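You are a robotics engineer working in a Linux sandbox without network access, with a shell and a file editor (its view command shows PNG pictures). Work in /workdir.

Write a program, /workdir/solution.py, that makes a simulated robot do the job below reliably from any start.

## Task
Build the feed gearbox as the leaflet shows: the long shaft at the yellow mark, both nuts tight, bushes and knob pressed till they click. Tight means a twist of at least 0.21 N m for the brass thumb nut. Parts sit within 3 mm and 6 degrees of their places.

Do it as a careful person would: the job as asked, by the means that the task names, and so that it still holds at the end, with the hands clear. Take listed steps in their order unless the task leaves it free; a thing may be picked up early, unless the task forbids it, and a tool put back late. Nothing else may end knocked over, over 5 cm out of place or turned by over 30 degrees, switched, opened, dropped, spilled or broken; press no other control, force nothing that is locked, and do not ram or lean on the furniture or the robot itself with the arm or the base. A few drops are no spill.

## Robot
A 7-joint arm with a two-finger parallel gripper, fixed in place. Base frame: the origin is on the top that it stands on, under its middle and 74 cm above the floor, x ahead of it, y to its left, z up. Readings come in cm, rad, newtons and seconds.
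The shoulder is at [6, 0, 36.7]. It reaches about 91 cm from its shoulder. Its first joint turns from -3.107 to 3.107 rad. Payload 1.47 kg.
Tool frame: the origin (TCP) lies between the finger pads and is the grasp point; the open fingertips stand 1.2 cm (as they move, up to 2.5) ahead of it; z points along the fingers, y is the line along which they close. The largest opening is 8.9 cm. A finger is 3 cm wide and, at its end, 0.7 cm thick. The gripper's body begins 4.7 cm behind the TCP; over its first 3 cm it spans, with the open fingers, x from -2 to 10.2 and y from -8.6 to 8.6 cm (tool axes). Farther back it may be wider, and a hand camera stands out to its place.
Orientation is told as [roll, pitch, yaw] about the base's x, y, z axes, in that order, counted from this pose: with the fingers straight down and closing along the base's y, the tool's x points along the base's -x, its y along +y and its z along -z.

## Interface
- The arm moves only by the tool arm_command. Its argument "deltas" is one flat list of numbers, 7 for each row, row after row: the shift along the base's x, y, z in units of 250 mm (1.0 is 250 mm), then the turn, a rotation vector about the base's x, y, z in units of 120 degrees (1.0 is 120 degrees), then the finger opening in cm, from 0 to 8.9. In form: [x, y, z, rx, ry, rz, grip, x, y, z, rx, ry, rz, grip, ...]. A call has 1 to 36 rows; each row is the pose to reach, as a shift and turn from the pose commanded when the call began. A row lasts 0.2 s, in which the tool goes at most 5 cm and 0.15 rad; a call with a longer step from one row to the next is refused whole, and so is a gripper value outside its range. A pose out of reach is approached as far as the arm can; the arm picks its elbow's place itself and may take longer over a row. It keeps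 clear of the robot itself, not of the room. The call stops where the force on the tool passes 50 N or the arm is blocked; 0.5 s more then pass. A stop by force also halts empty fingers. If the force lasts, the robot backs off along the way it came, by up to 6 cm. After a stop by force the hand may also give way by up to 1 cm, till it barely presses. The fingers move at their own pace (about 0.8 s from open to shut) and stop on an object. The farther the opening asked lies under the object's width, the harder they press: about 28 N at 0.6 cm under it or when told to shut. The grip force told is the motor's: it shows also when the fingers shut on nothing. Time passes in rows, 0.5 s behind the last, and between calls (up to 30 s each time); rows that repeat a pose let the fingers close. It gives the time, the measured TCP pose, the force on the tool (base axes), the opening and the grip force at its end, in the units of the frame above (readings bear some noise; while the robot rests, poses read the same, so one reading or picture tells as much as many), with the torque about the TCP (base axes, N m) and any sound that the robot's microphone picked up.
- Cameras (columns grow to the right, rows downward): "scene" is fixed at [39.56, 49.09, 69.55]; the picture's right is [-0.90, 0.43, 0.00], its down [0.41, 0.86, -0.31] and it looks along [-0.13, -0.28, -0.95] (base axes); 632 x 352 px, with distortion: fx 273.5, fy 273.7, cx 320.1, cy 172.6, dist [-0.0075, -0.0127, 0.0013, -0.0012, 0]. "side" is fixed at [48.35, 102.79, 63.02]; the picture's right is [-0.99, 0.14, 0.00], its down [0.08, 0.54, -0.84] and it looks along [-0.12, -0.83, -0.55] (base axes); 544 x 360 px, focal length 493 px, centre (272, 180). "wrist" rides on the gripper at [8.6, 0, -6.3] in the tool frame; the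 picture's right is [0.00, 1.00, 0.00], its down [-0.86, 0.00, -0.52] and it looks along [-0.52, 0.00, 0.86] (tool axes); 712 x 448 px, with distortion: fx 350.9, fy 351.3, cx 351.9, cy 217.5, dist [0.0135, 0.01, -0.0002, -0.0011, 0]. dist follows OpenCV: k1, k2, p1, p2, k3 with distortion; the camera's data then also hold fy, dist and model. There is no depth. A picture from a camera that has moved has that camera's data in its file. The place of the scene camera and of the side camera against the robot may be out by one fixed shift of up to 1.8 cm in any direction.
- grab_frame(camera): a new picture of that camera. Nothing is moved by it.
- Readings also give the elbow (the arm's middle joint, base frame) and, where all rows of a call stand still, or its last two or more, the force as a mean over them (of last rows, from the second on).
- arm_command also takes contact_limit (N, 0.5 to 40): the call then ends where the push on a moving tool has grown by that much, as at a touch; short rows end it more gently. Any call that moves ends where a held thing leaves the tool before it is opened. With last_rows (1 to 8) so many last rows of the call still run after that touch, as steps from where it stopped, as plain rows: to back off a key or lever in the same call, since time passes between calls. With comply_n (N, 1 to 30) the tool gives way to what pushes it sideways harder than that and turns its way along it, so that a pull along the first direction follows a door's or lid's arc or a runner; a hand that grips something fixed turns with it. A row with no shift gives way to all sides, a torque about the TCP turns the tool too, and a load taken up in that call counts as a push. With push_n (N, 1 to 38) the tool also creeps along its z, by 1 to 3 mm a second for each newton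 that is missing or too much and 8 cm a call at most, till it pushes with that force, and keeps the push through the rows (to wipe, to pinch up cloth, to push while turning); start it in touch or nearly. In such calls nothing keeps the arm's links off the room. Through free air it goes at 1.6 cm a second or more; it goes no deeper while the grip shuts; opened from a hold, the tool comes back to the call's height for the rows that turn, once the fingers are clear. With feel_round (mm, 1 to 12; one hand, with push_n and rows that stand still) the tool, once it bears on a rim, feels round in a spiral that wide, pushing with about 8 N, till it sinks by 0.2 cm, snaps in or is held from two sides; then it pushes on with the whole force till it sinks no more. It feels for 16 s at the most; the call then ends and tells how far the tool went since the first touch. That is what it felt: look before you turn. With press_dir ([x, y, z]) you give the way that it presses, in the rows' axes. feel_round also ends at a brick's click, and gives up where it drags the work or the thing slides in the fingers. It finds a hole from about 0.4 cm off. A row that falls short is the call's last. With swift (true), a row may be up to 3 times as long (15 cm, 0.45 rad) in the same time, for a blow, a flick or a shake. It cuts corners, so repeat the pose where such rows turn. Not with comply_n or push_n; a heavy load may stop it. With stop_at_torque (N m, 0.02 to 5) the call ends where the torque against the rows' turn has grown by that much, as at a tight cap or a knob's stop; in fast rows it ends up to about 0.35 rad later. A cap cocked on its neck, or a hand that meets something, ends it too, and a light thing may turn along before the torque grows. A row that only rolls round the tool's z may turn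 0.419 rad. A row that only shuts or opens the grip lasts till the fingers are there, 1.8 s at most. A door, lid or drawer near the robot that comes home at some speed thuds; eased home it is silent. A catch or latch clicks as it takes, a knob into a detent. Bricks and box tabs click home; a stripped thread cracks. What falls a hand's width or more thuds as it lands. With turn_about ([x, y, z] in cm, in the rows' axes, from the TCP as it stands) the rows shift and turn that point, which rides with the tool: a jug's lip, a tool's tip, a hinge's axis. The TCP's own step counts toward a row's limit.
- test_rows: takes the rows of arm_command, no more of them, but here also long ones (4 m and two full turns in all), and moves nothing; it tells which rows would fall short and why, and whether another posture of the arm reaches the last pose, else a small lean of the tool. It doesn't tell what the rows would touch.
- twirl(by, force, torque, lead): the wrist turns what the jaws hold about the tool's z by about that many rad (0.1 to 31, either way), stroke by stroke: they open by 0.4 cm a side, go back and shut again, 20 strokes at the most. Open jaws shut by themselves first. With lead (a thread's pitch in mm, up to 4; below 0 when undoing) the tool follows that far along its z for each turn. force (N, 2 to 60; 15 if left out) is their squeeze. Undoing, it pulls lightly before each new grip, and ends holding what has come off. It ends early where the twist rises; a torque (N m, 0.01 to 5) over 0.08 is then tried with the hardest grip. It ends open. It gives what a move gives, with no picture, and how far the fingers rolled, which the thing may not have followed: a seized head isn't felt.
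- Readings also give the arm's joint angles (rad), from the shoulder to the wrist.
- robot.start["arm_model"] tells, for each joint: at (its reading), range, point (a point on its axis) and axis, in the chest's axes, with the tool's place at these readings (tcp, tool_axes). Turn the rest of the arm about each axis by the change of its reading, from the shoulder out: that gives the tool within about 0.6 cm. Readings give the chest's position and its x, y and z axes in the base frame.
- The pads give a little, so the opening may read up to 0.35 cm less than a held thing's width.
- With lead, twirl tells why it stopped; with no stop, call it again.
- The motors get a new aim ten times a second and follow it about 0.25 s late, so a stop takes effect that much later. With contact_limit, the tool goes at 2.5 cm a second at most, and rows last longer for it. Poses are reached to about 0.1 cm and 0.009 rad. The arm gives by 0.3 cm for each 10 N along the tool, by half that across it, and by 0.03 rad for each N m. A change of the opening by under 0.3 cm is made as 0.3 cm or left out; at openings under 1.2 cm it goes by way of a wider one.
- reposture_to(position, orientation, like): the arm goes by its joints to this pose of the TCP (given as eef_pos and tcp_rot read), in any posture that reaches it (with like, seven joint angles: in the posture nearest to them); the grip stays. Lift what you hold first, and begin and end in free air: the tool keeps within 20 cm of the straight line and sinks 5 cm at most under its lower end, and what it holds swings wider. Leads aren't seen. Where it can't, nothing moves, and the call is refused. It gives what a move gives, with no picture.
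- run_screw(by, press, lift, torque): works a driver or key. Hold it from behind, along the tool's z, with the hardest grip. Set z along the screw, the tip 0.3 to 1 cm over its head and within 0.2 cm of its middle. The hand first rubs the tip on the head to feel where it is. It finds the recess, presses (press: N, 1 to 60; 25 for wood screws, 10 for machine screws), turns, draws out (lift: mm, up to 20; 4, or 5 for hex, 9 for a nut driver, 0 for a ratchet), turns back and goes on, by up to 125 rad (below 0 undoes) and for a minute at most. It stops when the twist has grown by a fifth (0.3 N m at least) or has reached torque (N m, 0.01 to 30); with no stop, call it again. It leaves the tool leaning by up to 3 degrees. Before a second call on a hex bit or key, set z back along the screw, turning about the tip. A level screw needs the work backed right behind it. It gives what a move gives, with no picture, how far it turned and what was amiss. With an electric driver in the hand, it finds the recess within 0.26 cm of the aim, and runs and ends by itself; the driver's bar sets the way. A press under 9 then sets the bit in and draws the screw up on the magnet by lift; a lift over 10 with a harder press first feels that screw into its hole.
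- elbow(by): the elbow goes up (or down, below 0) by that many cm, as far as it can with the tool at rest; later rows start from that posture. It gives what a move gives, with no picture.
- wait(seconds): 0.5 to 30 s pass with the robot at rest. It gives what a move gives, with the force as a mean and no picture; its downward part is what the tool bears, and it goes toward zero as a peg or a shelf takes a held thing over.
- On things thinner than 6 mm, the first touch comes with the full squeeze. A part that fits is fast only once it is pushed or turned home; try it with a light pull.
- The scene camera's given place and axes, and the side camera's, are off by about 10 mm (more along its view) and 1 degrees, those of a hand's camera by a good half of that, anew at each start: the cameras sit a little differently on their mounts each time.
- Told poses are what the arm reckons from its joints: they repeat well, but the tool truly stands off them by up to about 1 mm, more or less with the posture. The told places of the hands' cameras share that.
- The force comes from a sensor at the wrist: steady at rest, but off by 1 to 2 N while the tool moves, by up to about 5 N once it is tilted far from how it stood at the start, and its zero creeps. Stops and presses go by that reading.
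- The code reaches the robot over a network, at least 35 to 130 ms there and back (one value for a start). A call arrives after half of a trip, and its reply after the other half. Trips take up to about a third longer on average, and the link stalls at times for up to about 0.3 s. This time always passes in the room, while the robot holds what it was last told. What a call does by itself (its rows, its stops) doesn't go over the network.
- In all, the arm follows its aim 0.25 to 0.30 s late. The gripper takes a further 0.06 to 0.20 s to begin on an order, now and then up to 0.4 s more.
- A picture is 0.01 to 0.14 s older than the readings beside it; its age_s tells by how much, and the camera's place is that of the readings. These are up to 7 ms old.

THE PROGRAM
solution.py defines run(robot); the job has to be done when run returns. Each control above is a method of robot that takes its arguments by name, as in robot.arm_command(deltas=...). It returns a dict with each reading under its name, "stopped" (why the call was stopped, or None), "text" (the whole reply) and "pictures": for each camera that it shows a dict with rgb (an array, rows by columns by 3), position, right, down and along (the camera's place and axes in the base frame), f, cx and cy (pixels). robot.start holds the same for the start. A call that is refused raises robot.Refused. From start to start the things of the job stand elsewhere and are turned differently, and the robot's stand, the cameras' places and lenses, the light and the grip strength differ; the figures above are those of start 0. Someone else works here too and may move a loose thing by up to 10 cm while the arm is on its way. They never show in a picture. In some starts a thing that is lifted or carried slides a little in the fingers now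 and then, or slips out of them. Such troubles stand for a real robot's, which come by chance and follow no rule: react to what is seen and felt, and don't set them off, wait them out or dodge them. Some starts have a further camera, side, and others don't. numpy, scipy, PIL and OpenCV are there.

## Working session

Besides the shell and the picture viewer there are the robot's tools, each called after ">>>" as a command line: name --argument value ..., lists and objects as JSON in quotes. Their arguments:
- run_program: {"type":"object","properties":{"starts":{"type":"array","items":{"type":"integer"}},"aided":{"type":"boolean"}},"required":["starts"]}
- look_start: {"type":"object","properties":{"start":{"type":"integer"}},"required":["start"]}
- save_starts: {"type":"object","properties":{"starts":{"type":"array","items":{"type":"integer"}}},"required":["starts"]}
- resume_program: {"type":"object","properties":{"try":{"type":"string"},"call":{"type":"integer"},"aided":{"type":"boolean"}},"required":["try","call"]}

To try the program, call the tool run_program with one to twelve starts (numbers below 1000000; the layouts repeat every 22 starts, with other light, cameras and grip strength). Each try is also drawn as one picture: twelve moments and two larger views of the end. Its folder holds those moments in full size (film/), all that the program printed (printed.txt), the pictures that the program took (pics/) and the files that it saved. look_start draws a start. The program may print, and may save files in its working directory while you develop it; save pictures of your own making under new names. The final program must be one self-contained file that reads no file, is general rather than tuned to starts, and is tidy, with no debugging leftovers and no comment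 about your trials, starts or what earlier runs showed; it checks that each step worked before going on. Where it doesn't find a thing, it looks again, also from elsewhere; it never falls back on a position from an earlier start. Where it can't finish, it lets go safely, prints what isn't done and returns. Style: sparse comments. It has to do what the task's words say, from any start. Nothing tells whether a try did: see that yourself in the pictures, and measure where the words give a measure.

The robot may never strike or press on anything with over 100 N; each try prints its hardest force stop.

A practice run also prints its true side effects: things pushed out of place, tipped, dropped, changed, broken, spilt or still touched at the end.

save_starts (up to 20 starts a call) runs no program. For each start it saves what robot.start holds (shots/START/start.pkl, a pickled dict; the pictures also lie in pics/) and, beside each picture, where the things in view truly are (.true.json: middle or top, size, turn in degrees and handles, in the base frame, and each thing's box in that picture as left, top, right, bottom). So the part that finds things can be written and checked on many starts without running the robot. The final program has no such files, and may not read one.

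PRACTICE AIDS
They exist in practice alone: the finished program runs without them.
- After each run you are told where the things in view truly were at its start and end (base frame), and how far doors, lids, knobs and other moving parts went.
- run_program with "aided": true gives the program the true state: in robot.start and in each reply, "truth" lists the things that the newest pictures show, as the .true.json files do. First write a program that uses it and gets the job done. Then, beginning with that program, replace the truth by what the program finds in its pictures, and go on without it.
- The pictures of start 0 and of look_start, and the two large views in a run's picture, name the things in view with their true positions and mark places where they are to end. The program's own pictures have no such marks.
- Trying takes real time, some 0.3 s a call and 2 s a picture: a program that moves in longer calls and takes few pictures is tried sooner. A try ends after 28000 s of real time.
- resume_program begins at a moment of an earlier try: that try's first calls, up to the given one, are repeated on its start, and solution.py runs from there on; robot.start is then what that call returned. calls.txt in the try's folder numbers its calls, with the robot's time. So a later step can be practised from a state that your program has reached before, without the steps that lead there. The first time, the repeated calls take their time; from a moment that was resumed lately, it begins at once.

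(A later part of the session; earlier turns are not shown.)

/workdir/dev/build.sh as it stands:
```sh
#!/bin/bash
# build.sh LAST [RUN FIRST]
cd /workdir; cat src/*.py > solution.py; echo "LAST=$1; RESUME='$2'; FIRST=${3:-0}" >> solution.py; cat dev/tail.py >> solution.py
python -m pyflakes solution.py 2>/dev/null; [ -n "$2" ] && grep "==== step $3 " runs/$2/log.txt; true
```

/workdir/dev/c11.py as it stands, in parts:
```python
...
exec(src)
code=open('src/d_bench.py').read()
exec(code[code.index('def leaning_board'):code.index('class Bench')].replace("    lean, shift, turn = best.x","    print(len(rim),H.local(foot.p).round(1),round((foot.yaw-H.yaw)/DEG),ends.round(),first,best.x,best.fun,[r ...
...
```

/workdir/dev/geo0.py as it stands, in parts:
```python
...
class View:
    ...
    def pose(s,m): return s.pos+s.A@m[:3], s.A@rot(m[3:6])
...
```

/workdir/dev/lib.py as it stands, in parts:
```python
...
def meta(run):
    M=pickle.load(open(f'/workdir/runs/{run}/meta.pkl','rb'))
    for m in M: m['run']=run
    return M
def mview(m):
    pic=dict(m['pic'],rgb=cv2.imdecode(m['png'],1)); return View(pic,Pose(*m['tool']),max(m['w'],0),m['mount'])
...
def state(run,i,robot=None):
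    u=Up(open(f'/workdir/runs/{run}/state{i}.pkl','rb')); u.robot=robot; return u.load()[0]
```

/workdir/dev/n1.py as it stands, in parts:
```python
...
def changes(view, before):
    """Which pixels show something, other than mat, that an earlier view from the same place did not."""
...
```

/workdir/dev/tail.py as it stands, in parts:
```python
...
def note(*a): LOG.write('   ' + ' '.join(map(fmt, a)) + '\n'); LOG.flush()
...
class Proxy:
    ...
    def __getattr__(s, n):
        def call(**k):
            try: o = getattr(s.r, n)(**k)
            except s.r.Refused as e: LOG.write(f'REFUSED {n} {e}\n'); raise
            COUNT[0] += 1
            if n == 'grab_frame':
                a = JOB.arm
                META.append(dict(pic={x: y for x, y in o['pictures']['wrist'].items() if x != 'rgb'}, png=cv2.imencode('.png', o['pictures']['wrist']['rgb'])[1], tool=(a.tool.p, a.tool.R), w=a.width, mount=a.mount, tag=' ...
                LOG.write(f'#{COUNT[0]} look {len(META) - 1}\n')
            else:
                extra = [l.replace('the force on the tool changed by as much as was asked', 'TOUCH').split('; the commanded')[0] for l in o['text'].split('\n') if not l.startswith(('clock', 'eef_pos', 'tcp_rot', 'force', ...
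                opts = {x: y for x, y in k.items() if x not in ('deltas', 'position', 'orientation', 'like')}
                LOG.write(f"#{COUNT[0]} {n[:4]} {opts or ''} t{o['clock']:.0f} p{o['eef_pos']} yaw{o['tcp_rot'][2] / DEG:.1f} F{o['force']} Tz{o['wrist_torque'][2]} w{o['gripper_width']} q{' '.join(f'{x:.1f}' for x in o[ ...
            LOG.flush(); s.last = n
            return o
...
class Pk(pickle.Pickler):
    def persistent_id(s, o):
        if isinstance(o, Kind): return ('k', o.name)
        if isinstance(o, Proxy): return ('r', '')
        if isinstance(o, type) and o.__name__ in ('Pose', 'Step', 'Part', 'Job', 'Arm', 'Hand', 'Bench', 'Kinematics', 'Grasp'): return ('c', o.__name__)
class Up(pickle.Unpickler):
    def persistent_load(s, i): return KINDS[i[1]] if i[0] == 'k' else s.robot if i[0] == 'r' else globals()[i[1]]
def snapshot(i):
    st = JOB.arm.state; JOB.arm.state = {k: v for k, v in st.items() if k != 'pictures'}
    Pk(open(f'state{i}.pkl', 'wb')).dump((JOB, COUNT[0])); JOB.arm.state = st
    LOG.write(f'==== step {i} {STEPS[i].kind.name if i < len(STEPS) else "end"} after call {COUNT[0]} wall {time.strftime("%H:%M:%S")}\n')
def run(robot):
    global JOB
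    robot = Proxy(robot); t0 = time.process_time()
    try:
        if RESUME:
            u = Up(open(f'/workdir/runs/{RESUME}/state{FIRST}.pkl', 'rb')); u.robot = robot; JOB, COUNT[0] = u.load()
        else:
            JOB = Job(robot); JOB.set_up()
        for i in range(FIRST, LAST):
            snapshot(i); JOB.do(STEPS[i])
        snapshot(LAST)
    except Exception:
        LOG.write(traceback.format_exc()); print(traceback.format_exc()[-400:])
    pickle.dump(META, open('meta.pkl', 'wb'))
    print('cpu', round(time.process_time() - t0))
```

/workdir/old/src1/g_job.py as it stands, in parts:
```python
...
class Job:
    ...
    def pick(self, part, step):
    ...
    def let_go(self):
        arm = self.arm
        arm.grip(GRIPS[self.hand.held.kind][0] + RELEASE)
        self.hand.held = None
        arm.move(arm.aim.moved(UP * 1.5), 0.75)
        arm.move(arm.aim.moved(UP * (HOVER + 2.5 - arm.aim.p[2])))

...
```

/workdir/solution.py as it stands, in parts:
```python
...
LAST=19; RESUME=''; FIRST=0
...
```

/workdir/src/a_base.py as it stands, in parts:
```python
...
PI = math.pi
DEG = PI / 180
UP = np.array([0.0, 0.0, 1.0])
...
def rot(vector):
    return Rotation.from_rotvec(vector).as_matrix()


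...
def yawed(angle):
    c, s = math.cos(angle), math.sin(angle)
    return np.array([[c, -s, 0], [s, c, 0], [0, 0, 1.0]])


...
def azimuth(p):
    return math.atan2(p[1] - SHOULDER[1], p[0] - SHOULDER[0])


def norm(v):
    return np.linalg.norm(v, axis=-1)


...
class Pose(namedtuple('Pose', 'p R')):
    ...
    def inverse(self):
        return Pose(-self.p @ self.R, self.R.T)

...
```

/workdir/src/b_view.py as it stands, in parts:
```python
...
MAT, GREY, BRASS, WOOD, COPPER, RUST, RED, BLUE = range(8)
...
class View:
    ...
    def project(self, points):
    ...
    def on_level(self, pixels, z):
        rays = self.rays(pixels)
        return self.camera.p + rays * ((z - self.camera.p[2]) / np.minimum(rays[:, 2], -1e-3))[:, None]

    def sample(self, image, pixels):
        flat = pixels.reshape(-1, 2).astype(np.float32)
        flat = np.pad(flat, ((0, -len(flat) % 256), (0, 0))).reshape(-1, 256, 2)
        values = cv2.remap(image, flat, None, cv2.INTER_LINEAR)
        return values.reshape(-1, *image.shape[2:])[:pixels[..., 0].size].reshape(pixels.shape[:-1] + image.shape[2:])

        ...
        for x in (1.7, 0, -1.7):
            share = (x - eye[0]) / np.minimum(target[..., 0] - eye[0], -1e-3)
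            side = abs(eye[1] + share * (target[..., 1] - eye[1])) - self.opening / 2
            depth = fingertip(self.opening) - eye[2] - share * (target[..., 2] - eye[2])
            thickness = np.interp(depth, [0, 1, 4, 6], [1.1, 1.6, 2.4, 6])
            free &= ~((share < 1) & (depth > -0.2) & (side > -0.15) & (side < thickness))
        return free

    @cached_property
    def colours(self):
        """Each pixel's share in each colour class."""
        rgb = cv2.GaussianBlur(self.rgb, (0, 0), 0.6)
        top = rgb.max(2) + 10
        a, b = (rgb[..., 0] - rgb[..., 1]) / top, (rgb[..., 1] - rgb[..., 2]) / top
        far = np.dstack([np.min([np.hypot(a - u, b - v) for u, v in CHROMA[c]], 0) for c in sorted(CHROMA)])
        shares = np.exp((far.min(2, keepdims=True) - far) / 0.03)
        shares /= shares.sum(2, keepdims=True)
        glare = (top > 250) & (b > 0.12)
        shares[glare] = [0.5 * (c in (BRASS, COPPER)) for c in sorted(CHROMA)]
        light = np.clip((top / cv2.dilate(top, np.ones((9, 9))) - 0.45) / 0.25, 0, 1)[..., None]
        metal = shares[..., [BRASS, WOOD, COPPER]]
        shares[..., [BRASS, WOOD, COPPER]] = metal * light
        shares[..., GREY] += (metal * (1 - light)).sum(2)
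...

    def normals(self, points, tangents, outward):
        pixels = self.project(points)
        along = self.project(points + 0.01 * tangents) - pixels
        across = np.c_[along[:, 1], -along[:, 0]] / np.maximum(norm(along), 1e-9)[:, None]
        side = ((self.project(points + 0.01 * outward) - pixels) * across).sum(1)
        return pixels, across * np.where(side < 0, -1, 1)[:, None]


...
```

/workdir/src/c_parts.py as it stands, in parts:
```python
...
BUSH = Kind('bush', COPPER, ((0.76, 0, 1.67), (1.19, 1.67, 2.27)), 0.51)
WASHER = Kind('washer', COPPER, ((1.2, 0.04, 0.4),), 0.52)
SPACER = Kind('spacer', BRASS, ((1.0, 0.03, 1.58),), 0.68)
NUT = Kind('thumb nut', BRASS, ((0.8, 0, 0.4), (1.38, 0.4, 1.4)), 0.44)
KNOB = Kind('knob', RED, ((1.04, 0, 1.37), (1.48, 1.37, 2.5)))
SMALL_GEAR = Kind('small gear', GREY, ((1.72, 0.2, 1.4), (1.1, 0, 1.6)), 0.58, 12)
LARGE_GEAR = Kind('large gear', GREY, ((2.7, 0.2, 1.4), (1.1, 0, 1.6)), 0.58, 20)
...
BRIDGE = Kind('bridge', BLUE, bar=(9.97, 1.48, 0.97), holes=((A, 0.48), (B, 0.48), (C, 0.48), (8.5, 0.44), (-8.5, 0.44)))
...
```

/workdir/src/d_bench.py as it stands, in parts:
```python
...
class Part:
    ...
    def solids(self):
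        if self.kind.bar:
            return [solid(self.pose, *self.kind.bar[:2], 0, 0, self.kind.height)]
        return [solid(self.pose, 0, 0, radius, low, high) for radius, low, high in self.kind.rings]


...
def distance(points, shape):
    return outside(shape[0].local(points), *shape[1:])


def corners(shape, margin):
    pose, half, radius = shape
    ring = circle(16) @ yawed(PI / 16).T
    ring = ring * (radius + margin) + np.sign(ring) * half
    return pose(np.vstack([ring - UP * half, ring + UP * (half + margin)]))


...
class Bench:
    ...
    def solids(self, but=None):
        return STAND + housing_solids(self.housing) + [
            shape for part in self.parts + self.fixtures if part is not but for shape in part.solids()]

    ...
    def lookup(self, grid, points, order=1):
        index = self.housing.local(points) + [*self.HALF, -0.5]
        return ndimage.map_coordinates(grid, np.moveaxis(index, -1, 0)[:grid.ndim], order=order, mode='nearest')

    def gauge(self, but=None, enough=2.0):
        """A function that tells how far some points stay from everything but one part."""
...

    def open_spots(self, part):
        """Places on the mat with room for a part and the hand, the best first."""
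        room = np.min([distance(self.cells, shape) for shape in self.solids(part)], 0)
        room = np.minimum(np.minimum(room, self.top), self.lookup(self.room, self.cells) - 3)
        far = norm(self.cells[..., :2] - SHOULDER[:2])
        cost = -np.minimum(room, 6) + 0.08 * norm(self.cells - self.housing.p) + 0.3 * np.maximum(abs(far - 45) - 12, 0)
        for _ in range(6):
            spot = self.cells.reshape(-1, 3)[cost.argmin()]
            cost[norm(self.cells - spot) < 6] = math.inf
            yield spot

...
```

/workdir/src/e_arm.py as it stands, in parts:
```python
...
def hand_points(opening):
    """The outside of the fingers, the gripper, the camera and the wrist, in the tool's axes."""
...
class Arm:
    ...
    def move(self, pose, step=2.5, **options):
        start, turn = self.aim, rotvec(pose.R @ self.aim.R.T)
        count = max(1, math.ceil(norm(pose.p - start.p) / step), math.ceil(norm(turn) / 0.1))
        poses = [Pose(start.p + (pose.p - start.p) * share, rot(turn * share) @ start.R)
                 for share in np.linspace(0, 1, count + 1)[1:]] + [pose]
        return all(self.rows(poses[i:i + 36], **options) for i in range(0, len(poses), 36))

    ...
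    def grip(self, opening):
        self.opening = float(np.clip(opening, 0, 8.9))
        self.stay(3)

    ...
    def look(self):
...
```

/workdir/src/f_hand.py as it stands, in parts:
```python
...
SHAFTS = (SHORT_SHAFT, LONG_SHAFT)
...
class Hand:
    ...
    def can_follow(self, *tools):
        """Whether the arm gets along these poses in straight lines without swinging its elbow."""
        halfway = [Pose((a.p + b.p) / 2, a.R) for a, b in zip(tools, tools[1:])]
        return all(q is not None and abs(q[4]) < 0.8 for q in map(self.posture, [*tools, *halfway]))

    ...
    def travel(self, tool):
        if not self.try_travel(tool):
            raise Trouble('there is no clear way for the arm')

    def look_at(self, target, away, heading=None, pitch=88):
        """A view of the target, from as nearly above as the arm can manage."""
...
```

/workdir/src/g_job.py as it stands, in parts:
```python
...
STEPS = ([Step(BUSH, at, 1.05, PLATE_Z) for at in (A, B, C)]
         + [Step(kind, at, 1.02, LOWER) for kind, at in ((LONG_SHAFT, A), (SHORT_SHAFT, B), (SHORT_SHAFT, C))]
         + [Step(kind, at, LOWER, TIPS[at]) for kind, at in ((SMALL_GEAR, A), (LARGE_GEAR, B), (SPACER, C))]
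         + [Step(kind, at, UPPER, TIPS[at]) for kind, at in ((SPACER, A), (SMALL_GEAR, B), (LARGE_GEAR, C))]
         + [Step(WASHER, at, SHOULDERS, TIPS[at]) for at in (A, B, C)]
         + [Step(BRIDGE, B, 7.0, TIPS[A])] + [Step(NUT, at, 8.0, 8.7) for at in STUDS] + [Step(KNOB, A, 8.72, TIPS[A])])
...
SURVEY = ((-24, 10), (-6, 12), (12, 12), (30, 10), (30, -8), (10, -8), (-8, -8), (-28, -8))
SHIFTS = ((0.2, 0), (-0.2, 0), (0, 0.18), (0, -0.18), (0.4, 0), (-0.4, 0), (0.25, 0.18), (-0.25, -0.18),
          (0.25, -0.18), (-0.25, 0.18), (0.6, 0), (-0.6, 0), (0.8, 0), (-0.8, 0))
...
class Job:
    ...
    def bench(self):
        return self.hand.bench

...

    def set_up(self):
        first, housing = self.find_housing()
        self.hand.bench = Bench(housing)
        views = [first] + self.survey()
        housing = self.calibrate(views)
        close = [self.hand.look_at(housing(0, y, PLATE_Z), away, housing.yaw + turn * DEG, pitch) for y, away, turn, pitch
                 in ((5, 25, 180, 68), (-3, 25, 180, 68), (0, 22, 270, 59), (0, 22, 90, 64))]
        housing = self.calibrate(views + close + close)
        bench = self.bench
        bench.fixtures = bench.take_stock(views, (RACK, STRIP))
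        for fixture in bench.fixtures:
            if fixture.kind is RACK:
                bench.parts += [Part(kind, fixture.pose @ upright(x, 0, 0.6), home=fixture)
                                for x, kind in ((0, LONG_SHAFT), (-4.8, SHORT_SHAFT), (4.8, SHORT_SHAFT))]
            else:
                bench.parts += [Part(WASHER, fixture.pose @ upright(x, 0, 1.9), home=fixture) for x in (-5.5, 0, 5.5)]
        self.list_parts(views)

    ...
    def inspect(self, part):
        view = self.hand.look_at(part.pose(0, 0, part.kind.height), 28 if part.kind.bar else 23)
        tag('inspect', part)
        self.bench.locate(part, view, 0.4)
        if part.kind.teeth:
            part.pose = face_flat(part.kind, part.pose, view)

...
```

View /workdir/v/nov.png

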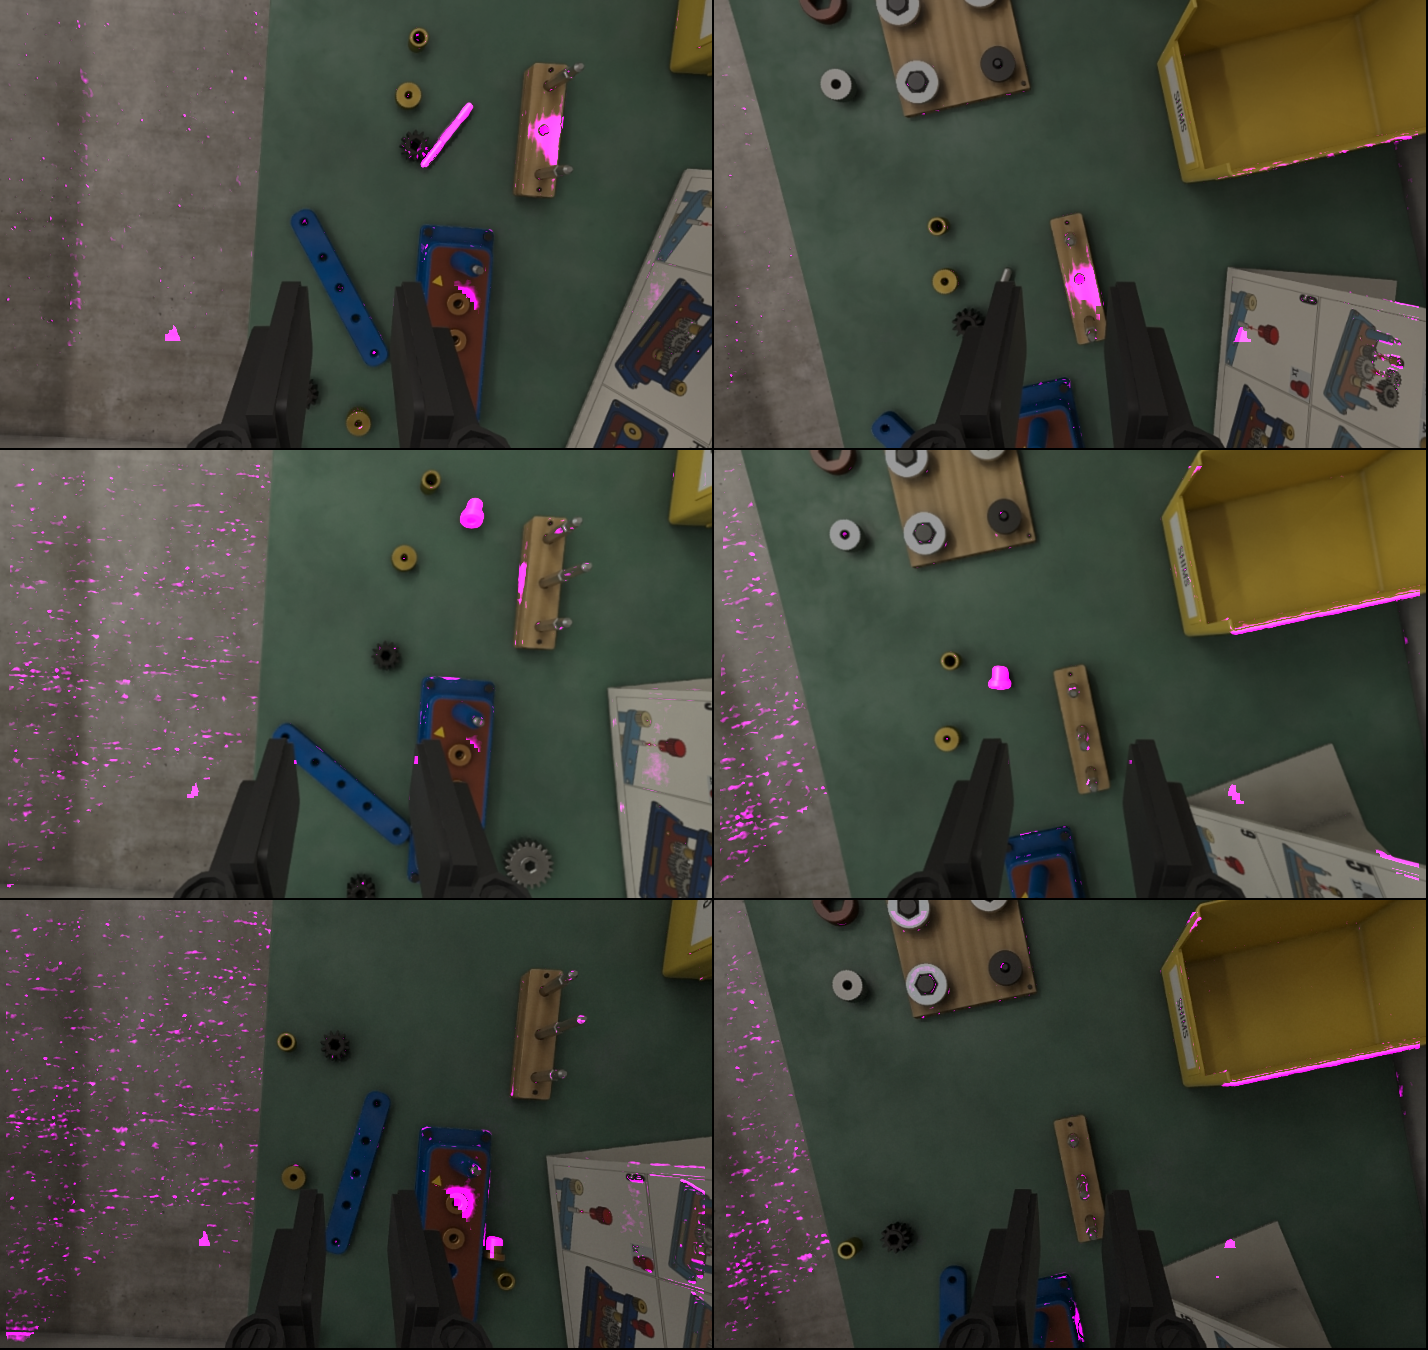

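```bash
cd /workdir && cp -r src old/src2 && python - <<'EOF'
s=open('src/b_view.py').read()
s=s.replace('''    def normals(self, points''','''    def changes(self, before):
        """Which pixels show something new, compared with an earlier view from the same place, and which can tell."""
        height, width = self.rgb.shape[:2]
        pixels = before.project(self.on_level(np.mgrid[:width, :height].T, 1.0)).reshape(height, width, 2)
        now, then = (np.sqrt(cv2.GaussianBlur(rgb, (0, 0), 0.8) + 10)
                     for rgb in (self.rgb, before.sample(before.rgb, pixels)))
        then *= np.median(now / then)
        excess = np.maximum(now - cv2.dilate(then, None), cv2.erode(then, None) - now).max(2)
        seen = before.sample(before.colours.sum(2), pixels) * self.colours.sum(2) > 0.99
        return np.clip(excess / 0.4 - 0.5, 0, 1) * (1 - self.colours[..., MAT]), np.float32(seen)

    def normals(self, points''')
open('src/b_view.py','w').write(s)
s=open('src/d_bench.py').read()
s=s.replace('''    def open_spots(self, part):''','''    def new_things(self, pairs):
        """Clouds of points where pairs of a later and an earlier view agree that something has come to lie."""
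        grid = self.housing(np.mgrid[-48:48:0.4, -30:30:0.4, 0.3:10.5:0.5].transpose(1, 2, 3, 0))
        votes, voters = np.zeros((2, *grid.shape[:3]))
        for view, before in pairs:
            new, seen = view.changes(before)
            for shape in (shape for part in self.parts for shape in part.solids()):
                cv2.fillConvexPoly(seen, cv2.convexHull(np.int32(view.project(corners(shape, 0.2)))), 0)
            pixels = view.project(grid)
            votes += view.sample(new * seen, pixels)
            voters += view.sample(seen, pixels)
        share = votes / (voters + 1)
        likely = share > 0.45
        likely[likely] = np.min([distance(grid[likely], shape) for shape in self.solids()], 0) > 0
        labels, count = ndimage.label(likely, np.ones((3, 3, 3)))
        clouds = [(share[own].max(), grid[own]) for own in ndimage.value_indices(labels, ignore_value=0).values()]
        return [cloud for best, cloud in sorted(clouds, key=lambda c: -c[0]) if len(cloud) >= 6]

    def open_spots(self, part):''')
open('src/d_bench.py','w').write(s)
EOF
cat > dev/n2.py <<'EOF'
exec(open('/workdir/dev/lib.py').read())
for run,i in (('017_start1',3),('017_start3',2),('017_start9',2)):
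    M=meta(run); mount=M[-1]['mount']
    for m in M: m['mount']=mount
    R=[mview(m) for m in M[1:9]]; V=[mview(m) for m in M[-8:]]
    J=state(run,i); b=J.bench
    b.parts=[p for p in b.parts if p.fitted or p.kind is not STEPS[i].kind]
    t0=time.time(); C=b.new_things(list(zip(V,R))); print(run,round(time.time()-t0,1))
    for c in C: print('  ',c.mean(0).round(1),len(c),np.ptp(c,axis=0).round(1))
EOF
python dev/n2.py
```

```text
017_start1 7.4
   [61.6 32.5  4.5] 565 [5.4 5.9 7.5]
   [40.3 20.7  5.6] 793 [9.1 9.9 7.5]
   [54.  39.6  1.7] 259 [9.1 2.5 5.5]
   [54.2 -2.6  7.2] 201 [3.7 5.1 7.5]
   [63.6 31.6  0.7] 17 [1.1 1.1 1. ]
   [46.7 -3.3  4.8] 329 [ 8.2  2.3 10. ]
   [49.9 -0.1  1.2] 41 [1.4 2.5 3. ]
   [56.1 -2.5  8.7] 10 [0.3 2.5 3.5]
   [ 37.5 -11.7   3.1] 24 [0.3 6.8 7. ]
   [37.9 -9.1  7.6] 15 [0.  5.1 5. ]
017_start3 6.3
   [65.1 47.6  1.8] 253 [3.4 2.8 4.5]
   [45.3 26.3  5. ] 458 [6.5 6.2 7.5]
   [63.2  5.6 10. ] 8 [0.8 1.1 0.5]
   [66.6  7.6  4.6] 9 [0.8 1.4 1.5]
   [63.4  3.9  8. ] 9 [0.8 1.1 1.5]
   [84.8 28.   6.2] 205 [ 4.5  4.2 10. ]
   [64.9  6.2  8.5] 6 [1.1 0.6 1.5]
   [64.6 38.8  1.9] 32 [2.5 2.3 2.5]
   [69.2 12.1  8.2] 68 [3.7 3.1 5.5]
   [69.1 10.2  6.2] 47 [4.2 2.3 6. ]
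   [38.   6.1  7.8] 17 [1.1 1.1 4.5]
   [70.7 13.5  6.7] 89 [3.7 3.7 8. ]
   [-7.8  9.3  2.1] 17 [0.6 0.3 3.5]
   [72.9 16.1  9.5] 8 [0.6 0.6 2. ]
   [66.7  9.6  9.9] 7 [0.8 0.8 1. ]
   [73.4 15.6  5.4] 7 [0.6 0.6 2.5]
017_start9 4.2
   [46.  21.   2.6] 408 [3.1 3.7 5.5]
   [44.9 26.5  4.4] 300 [6.5 6.2 5.5]
   [43.5 23.3  8.7] 105 [2.5 2.  4. ]
   [47.9 -6.1  5.9] 7 [1.1 0.8 2. ]
   [53.1 -2.5  2. ] 6 [0.6 0.6 1.5]
   [60.6  4.   7.6] 10 [1.1 2.  1.5]
   [46.1 25.4  8. ] 19 [1.4 0.6 1.5]
   [46.2 19.   8.6] 23 [1.1 1.1 4. ]
   [69.4  9.7  9.6] 10 [0.8 1.1 2. ]
   [84.8 28.1  6.8] 158 [4.2 4.2 8. ]
   [70.6 12.1  8.1] 149 [3.4 4.5 7. ]
   [68.1  8.4  9.5] 6 [0.8 0.8 1.5]
   [66.3 16.7  8.9] 34 [2.3 1.7 4.5]
   [66.5 18.6  9.1] 10 [0.8 0.8 2.5]
   [69.6 16.1  9. ] 10 [1.4 1.4 3. ]
   [-7.9  9.3  2.3] 18 [0.3 0.3 4. ]
   [66.2 15.7  6.9] 9 [0.8 0.6 1.5]
   [ 39.6 -13.3   9. ] 11 [1.1 1.1 2.5]
   [ 40.4 -11.8   9.6] 6 [0.6 0.6 1.5]
```

```bash
cd /workdir && python - <<'EOF'
s=open('src/b_view.py').read()
s=s.replace('''    @cached_property
    def colours(self):
        """Each pixel's share in each colour class."""
        rgb = cv2.GaussianBlur(self.rgb, (0, 0), 0.6)
        top = rgb.max(2) + 10
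        a, b = (rgb[..., 0] - rgb[..., 1]) / top, (rgb[..., 1] - rgb[..., 2]) / top
''','''    def chroma(self, blur):
        rgb = cv2.GaussianBlur(self.rgb, (0, 0), blur)
        top = rgb.max(2) + 10
        return (rgb[..., 0] - rgb[..., 1]) / top, (rgb[..., 1] - rgb[..., 2]) / top, top

    @cached_property
    def colours(self):
        """Each pixel's share in each colour class."""
        a, b, top = self.chroma(0.6)
''')
a=s.index("        now, then = (np.sqrt("); b=s.index("    def normals(")
s=s[:a]+'''        now, then = np.dstack(self.chroma(1)[:2]), before.sample(np.dstack(before.chroma(1)[:2]), pixels)
        excess = norm(now - np.clip(now, cv2.erode(then, None), cv2.dilate(then, None)))
        seen = before.sample(before.colours.sum(2), pixels) * self.colours.sum(2) > 0.99
        return np.clip(excess / 0.04 - 0.5, 0, 1) * (1 - self.colours[..., MAT]), np.float32(seen)

'''+s[b:]
open('src/b_view.py','w').write(s)
s=open('src/d_bench.py').read()
a=s.index("    def new_things("); b=s.index("    def open_spots(")
s=s[:a]+'''    def ground(self, points):
        """The height of what something dropped at these points would land on."""
        heights = np.zeros(points.shape[:-1])
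        for shape in self.solids():
            top, under = corners(shape, 0)[:, 2].max(), distance(points * [1, 1, 0] + shape[0].p * UP, shape) < 0
            heights[under] = np.maximum(heights[under], top * (top < 9))
        return heights

    def new_things(self, pairs):
        """The outlines of things that have come to lie somewhere, from pairs of a later and an earlier view."""
        grid = self.housing(np.mgrid[-50:50:0.25, -34:30:0.25, 0:1].reshape(3, 400, -1).T)
        grid[..., 2] = self.ground(grid) + 0.6
        votes, voters = np.zeros((2, *grid.shape[:2]))
        for view, before in pairs:
            new, seen = view.changes(before)
            for shape in (shape for part in self.parts for shape in part.solids()):
                cv2.fillConvexPoly(seen, cv2.convexHull(np.int32(view.project(corners(shape, 0.1)))), 0)
            pixels = view.project(grid)
            votes += view.sample(new * seen, pixels)
            voters += view.sample(seen, pixels)
        share = votes / (voters + 0.5) * (self.lookup(self.room, grid) > -0.5)
        labels, count = ndimage.label(ndimage.binary_closing(ndimage.binary_opening(share > 0.4), iterations=2))
        return [grid[own] for own in sorted((labels == i + 1 for i in range(count)), key=lambda own: -share[own].sum())]

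'''+s[b:]
open('src/d_bench.py','w').write(s)
EOF
python dev/n2.py
```

```text
017_start1 5.5
   [54.3 39.7  0.6] 129 [8.7 2.3 0. ]
   [62.1 33.3  2.8] 10 [0.7 0.5 0. ]
   [43.4 23.7  3.2] 5 [0.4 0.4 0. ]
   [41.1 21.7  3.3] 5 [0.4 0.4 0.7]
   [37.7 18.   3.2] 5 [0.4 0.4 0. ]
017_start3 4.6
   [65.5 47.8  0.6] 109 [3.  2.8 0. ]
   [46.8 27.4  3.3] 5 [0.4 0.4 0.7]
017_start9 4.1
   [46.1 20.7  0.6] 107 [3.  2.8 0.9]
   [73.   8.3  0.6] 5 [0.4 0.4 0. ]
```

```bash
cd /workdir && python - <<'EOF'
s=open('src/g_job.py').read()
s=s.replace('''    def set_up(self):
''','''    def look_around(self, target, away):
        usual = azimuth(target) + PI
        return [self.hand.look_at(target, away, usual + turn * DEG, pitch) for turn, pitch in AROUND]

    def set_up(self):
        self.arm.grip(0)
''')
s=s.replace("SHIFTS = (","AROUND = ((0, 95), (80, 59), (0, 55), (-80, 59))\nSHIFTS = (")
s=s.replace("        bench = self.bench\n        bench.fixtures =","        bench, self.first_views = self.bench, views[1:]\n        bench.fixtures =")
open('src/g_job.py','w').write(s)
s=open('dev/tail.py').read()
s=s.replace("tag='', call=COUNT[0]))","tag='', call=COUNT[0], truth=o.get('truth')))")
s=s.replace("def snapshot(i):\n","def snapshot(i):\n    for v in getattr(JOB, 'first_views', ()): v.__dict__.pop('colours', 0); v.__dict__.pop('slopes', 0)\n")
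s=s.replace("'Kinematics', 'Grasp')","'Kinematics', 'Grasp', 'View')")
s=s.replace('''        for i in range(FIRST, LAST):
''','''        if LAST < 0: return drops()
        for i in range(FIRST, LAST):
''')
s=s.replace('''    pickle.dump(META, open('meta.pkl', 'wb'))
    print(''','''    finally:
        pickle.dump(META, open('meta.pkl', 'wb'))
    print(''')
s+='''
def drops():
    snapshot(0); hand, arm, bench = JOB.hand, JOB.arm, JOB.bench
    rng = np.random.default_rng(int(abs(arm.mount[0]) * 1e6))
    for kind in (BUSH, WASHER, SPACER, NUT, KNOB, SMALL_GEAR, LARGE_GEAR, BRIDGE, SHAFTS[rng.integers(2)]):
        parts = [p for p in bench.parts if p.kind is kind and norm(p.pose.p[:2]) < 76]
        if not parts: continue
        part = parts[rng.integers(len(parts))]; z0 = part.pose.p[2]
        try:
            JOB.inspect(part); hand.pick(part, lambda hold: 0)
            held = arm.aim @ hand.hold; tilt = rng.uniform(0, 6 if kind.bar else 15) * DEG
            R = rot(yawed(rng.uniform(0, 7))[:, 0] * tilt); mid = held(0, 0, kind.height / 2)
            z = rng.uniform(z0 + 3.5, 11)
            goal = Pose(np.r_[mid[:2], z + kind.height / 2] - R @ held.R @ [0, 0, kind.height / 2], R @ held.R) @ hand.hold.inverse()
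            if hand.can_follow(arm.aim, goal) and bench.gauge(part)(goal(hand_points(5.0))) > 0.5: arm.move(goal)
            note('drop', kind.name, mid, z, tilt / DEG)
            hand.let_go()
        except Trouble as e:
            note('TROUBLE', e); hand.let_go()
        bench.parts.remove(part)
    arm.grip(0); views = []
    for before in JOB.first_views:
        hand.travel(before.tool); views.append(arm.look()); META[-1].update(tag='again')
    snapshot(1)
    for n, cloud in enumerate([c for c in bench.new_things(list(zip(views, JOB.first_views))) if len(c) > 14][:11]):
        note('cloud', cloud.mean(0), len(cloud))
        try:
            for v in JOB.look_around(cloud.mean(0), 22 if len(cloud) < 600 else 28): pass
            for m in META[-4:]: m.update(tag='around', cloud=cloud, n=n)
        except Trouble as e: note('TROUBLE', e)
'''
open('dev/tail.py','w').write(s)
EOF
dev/build.sh -1
```

```text
(no output)
```

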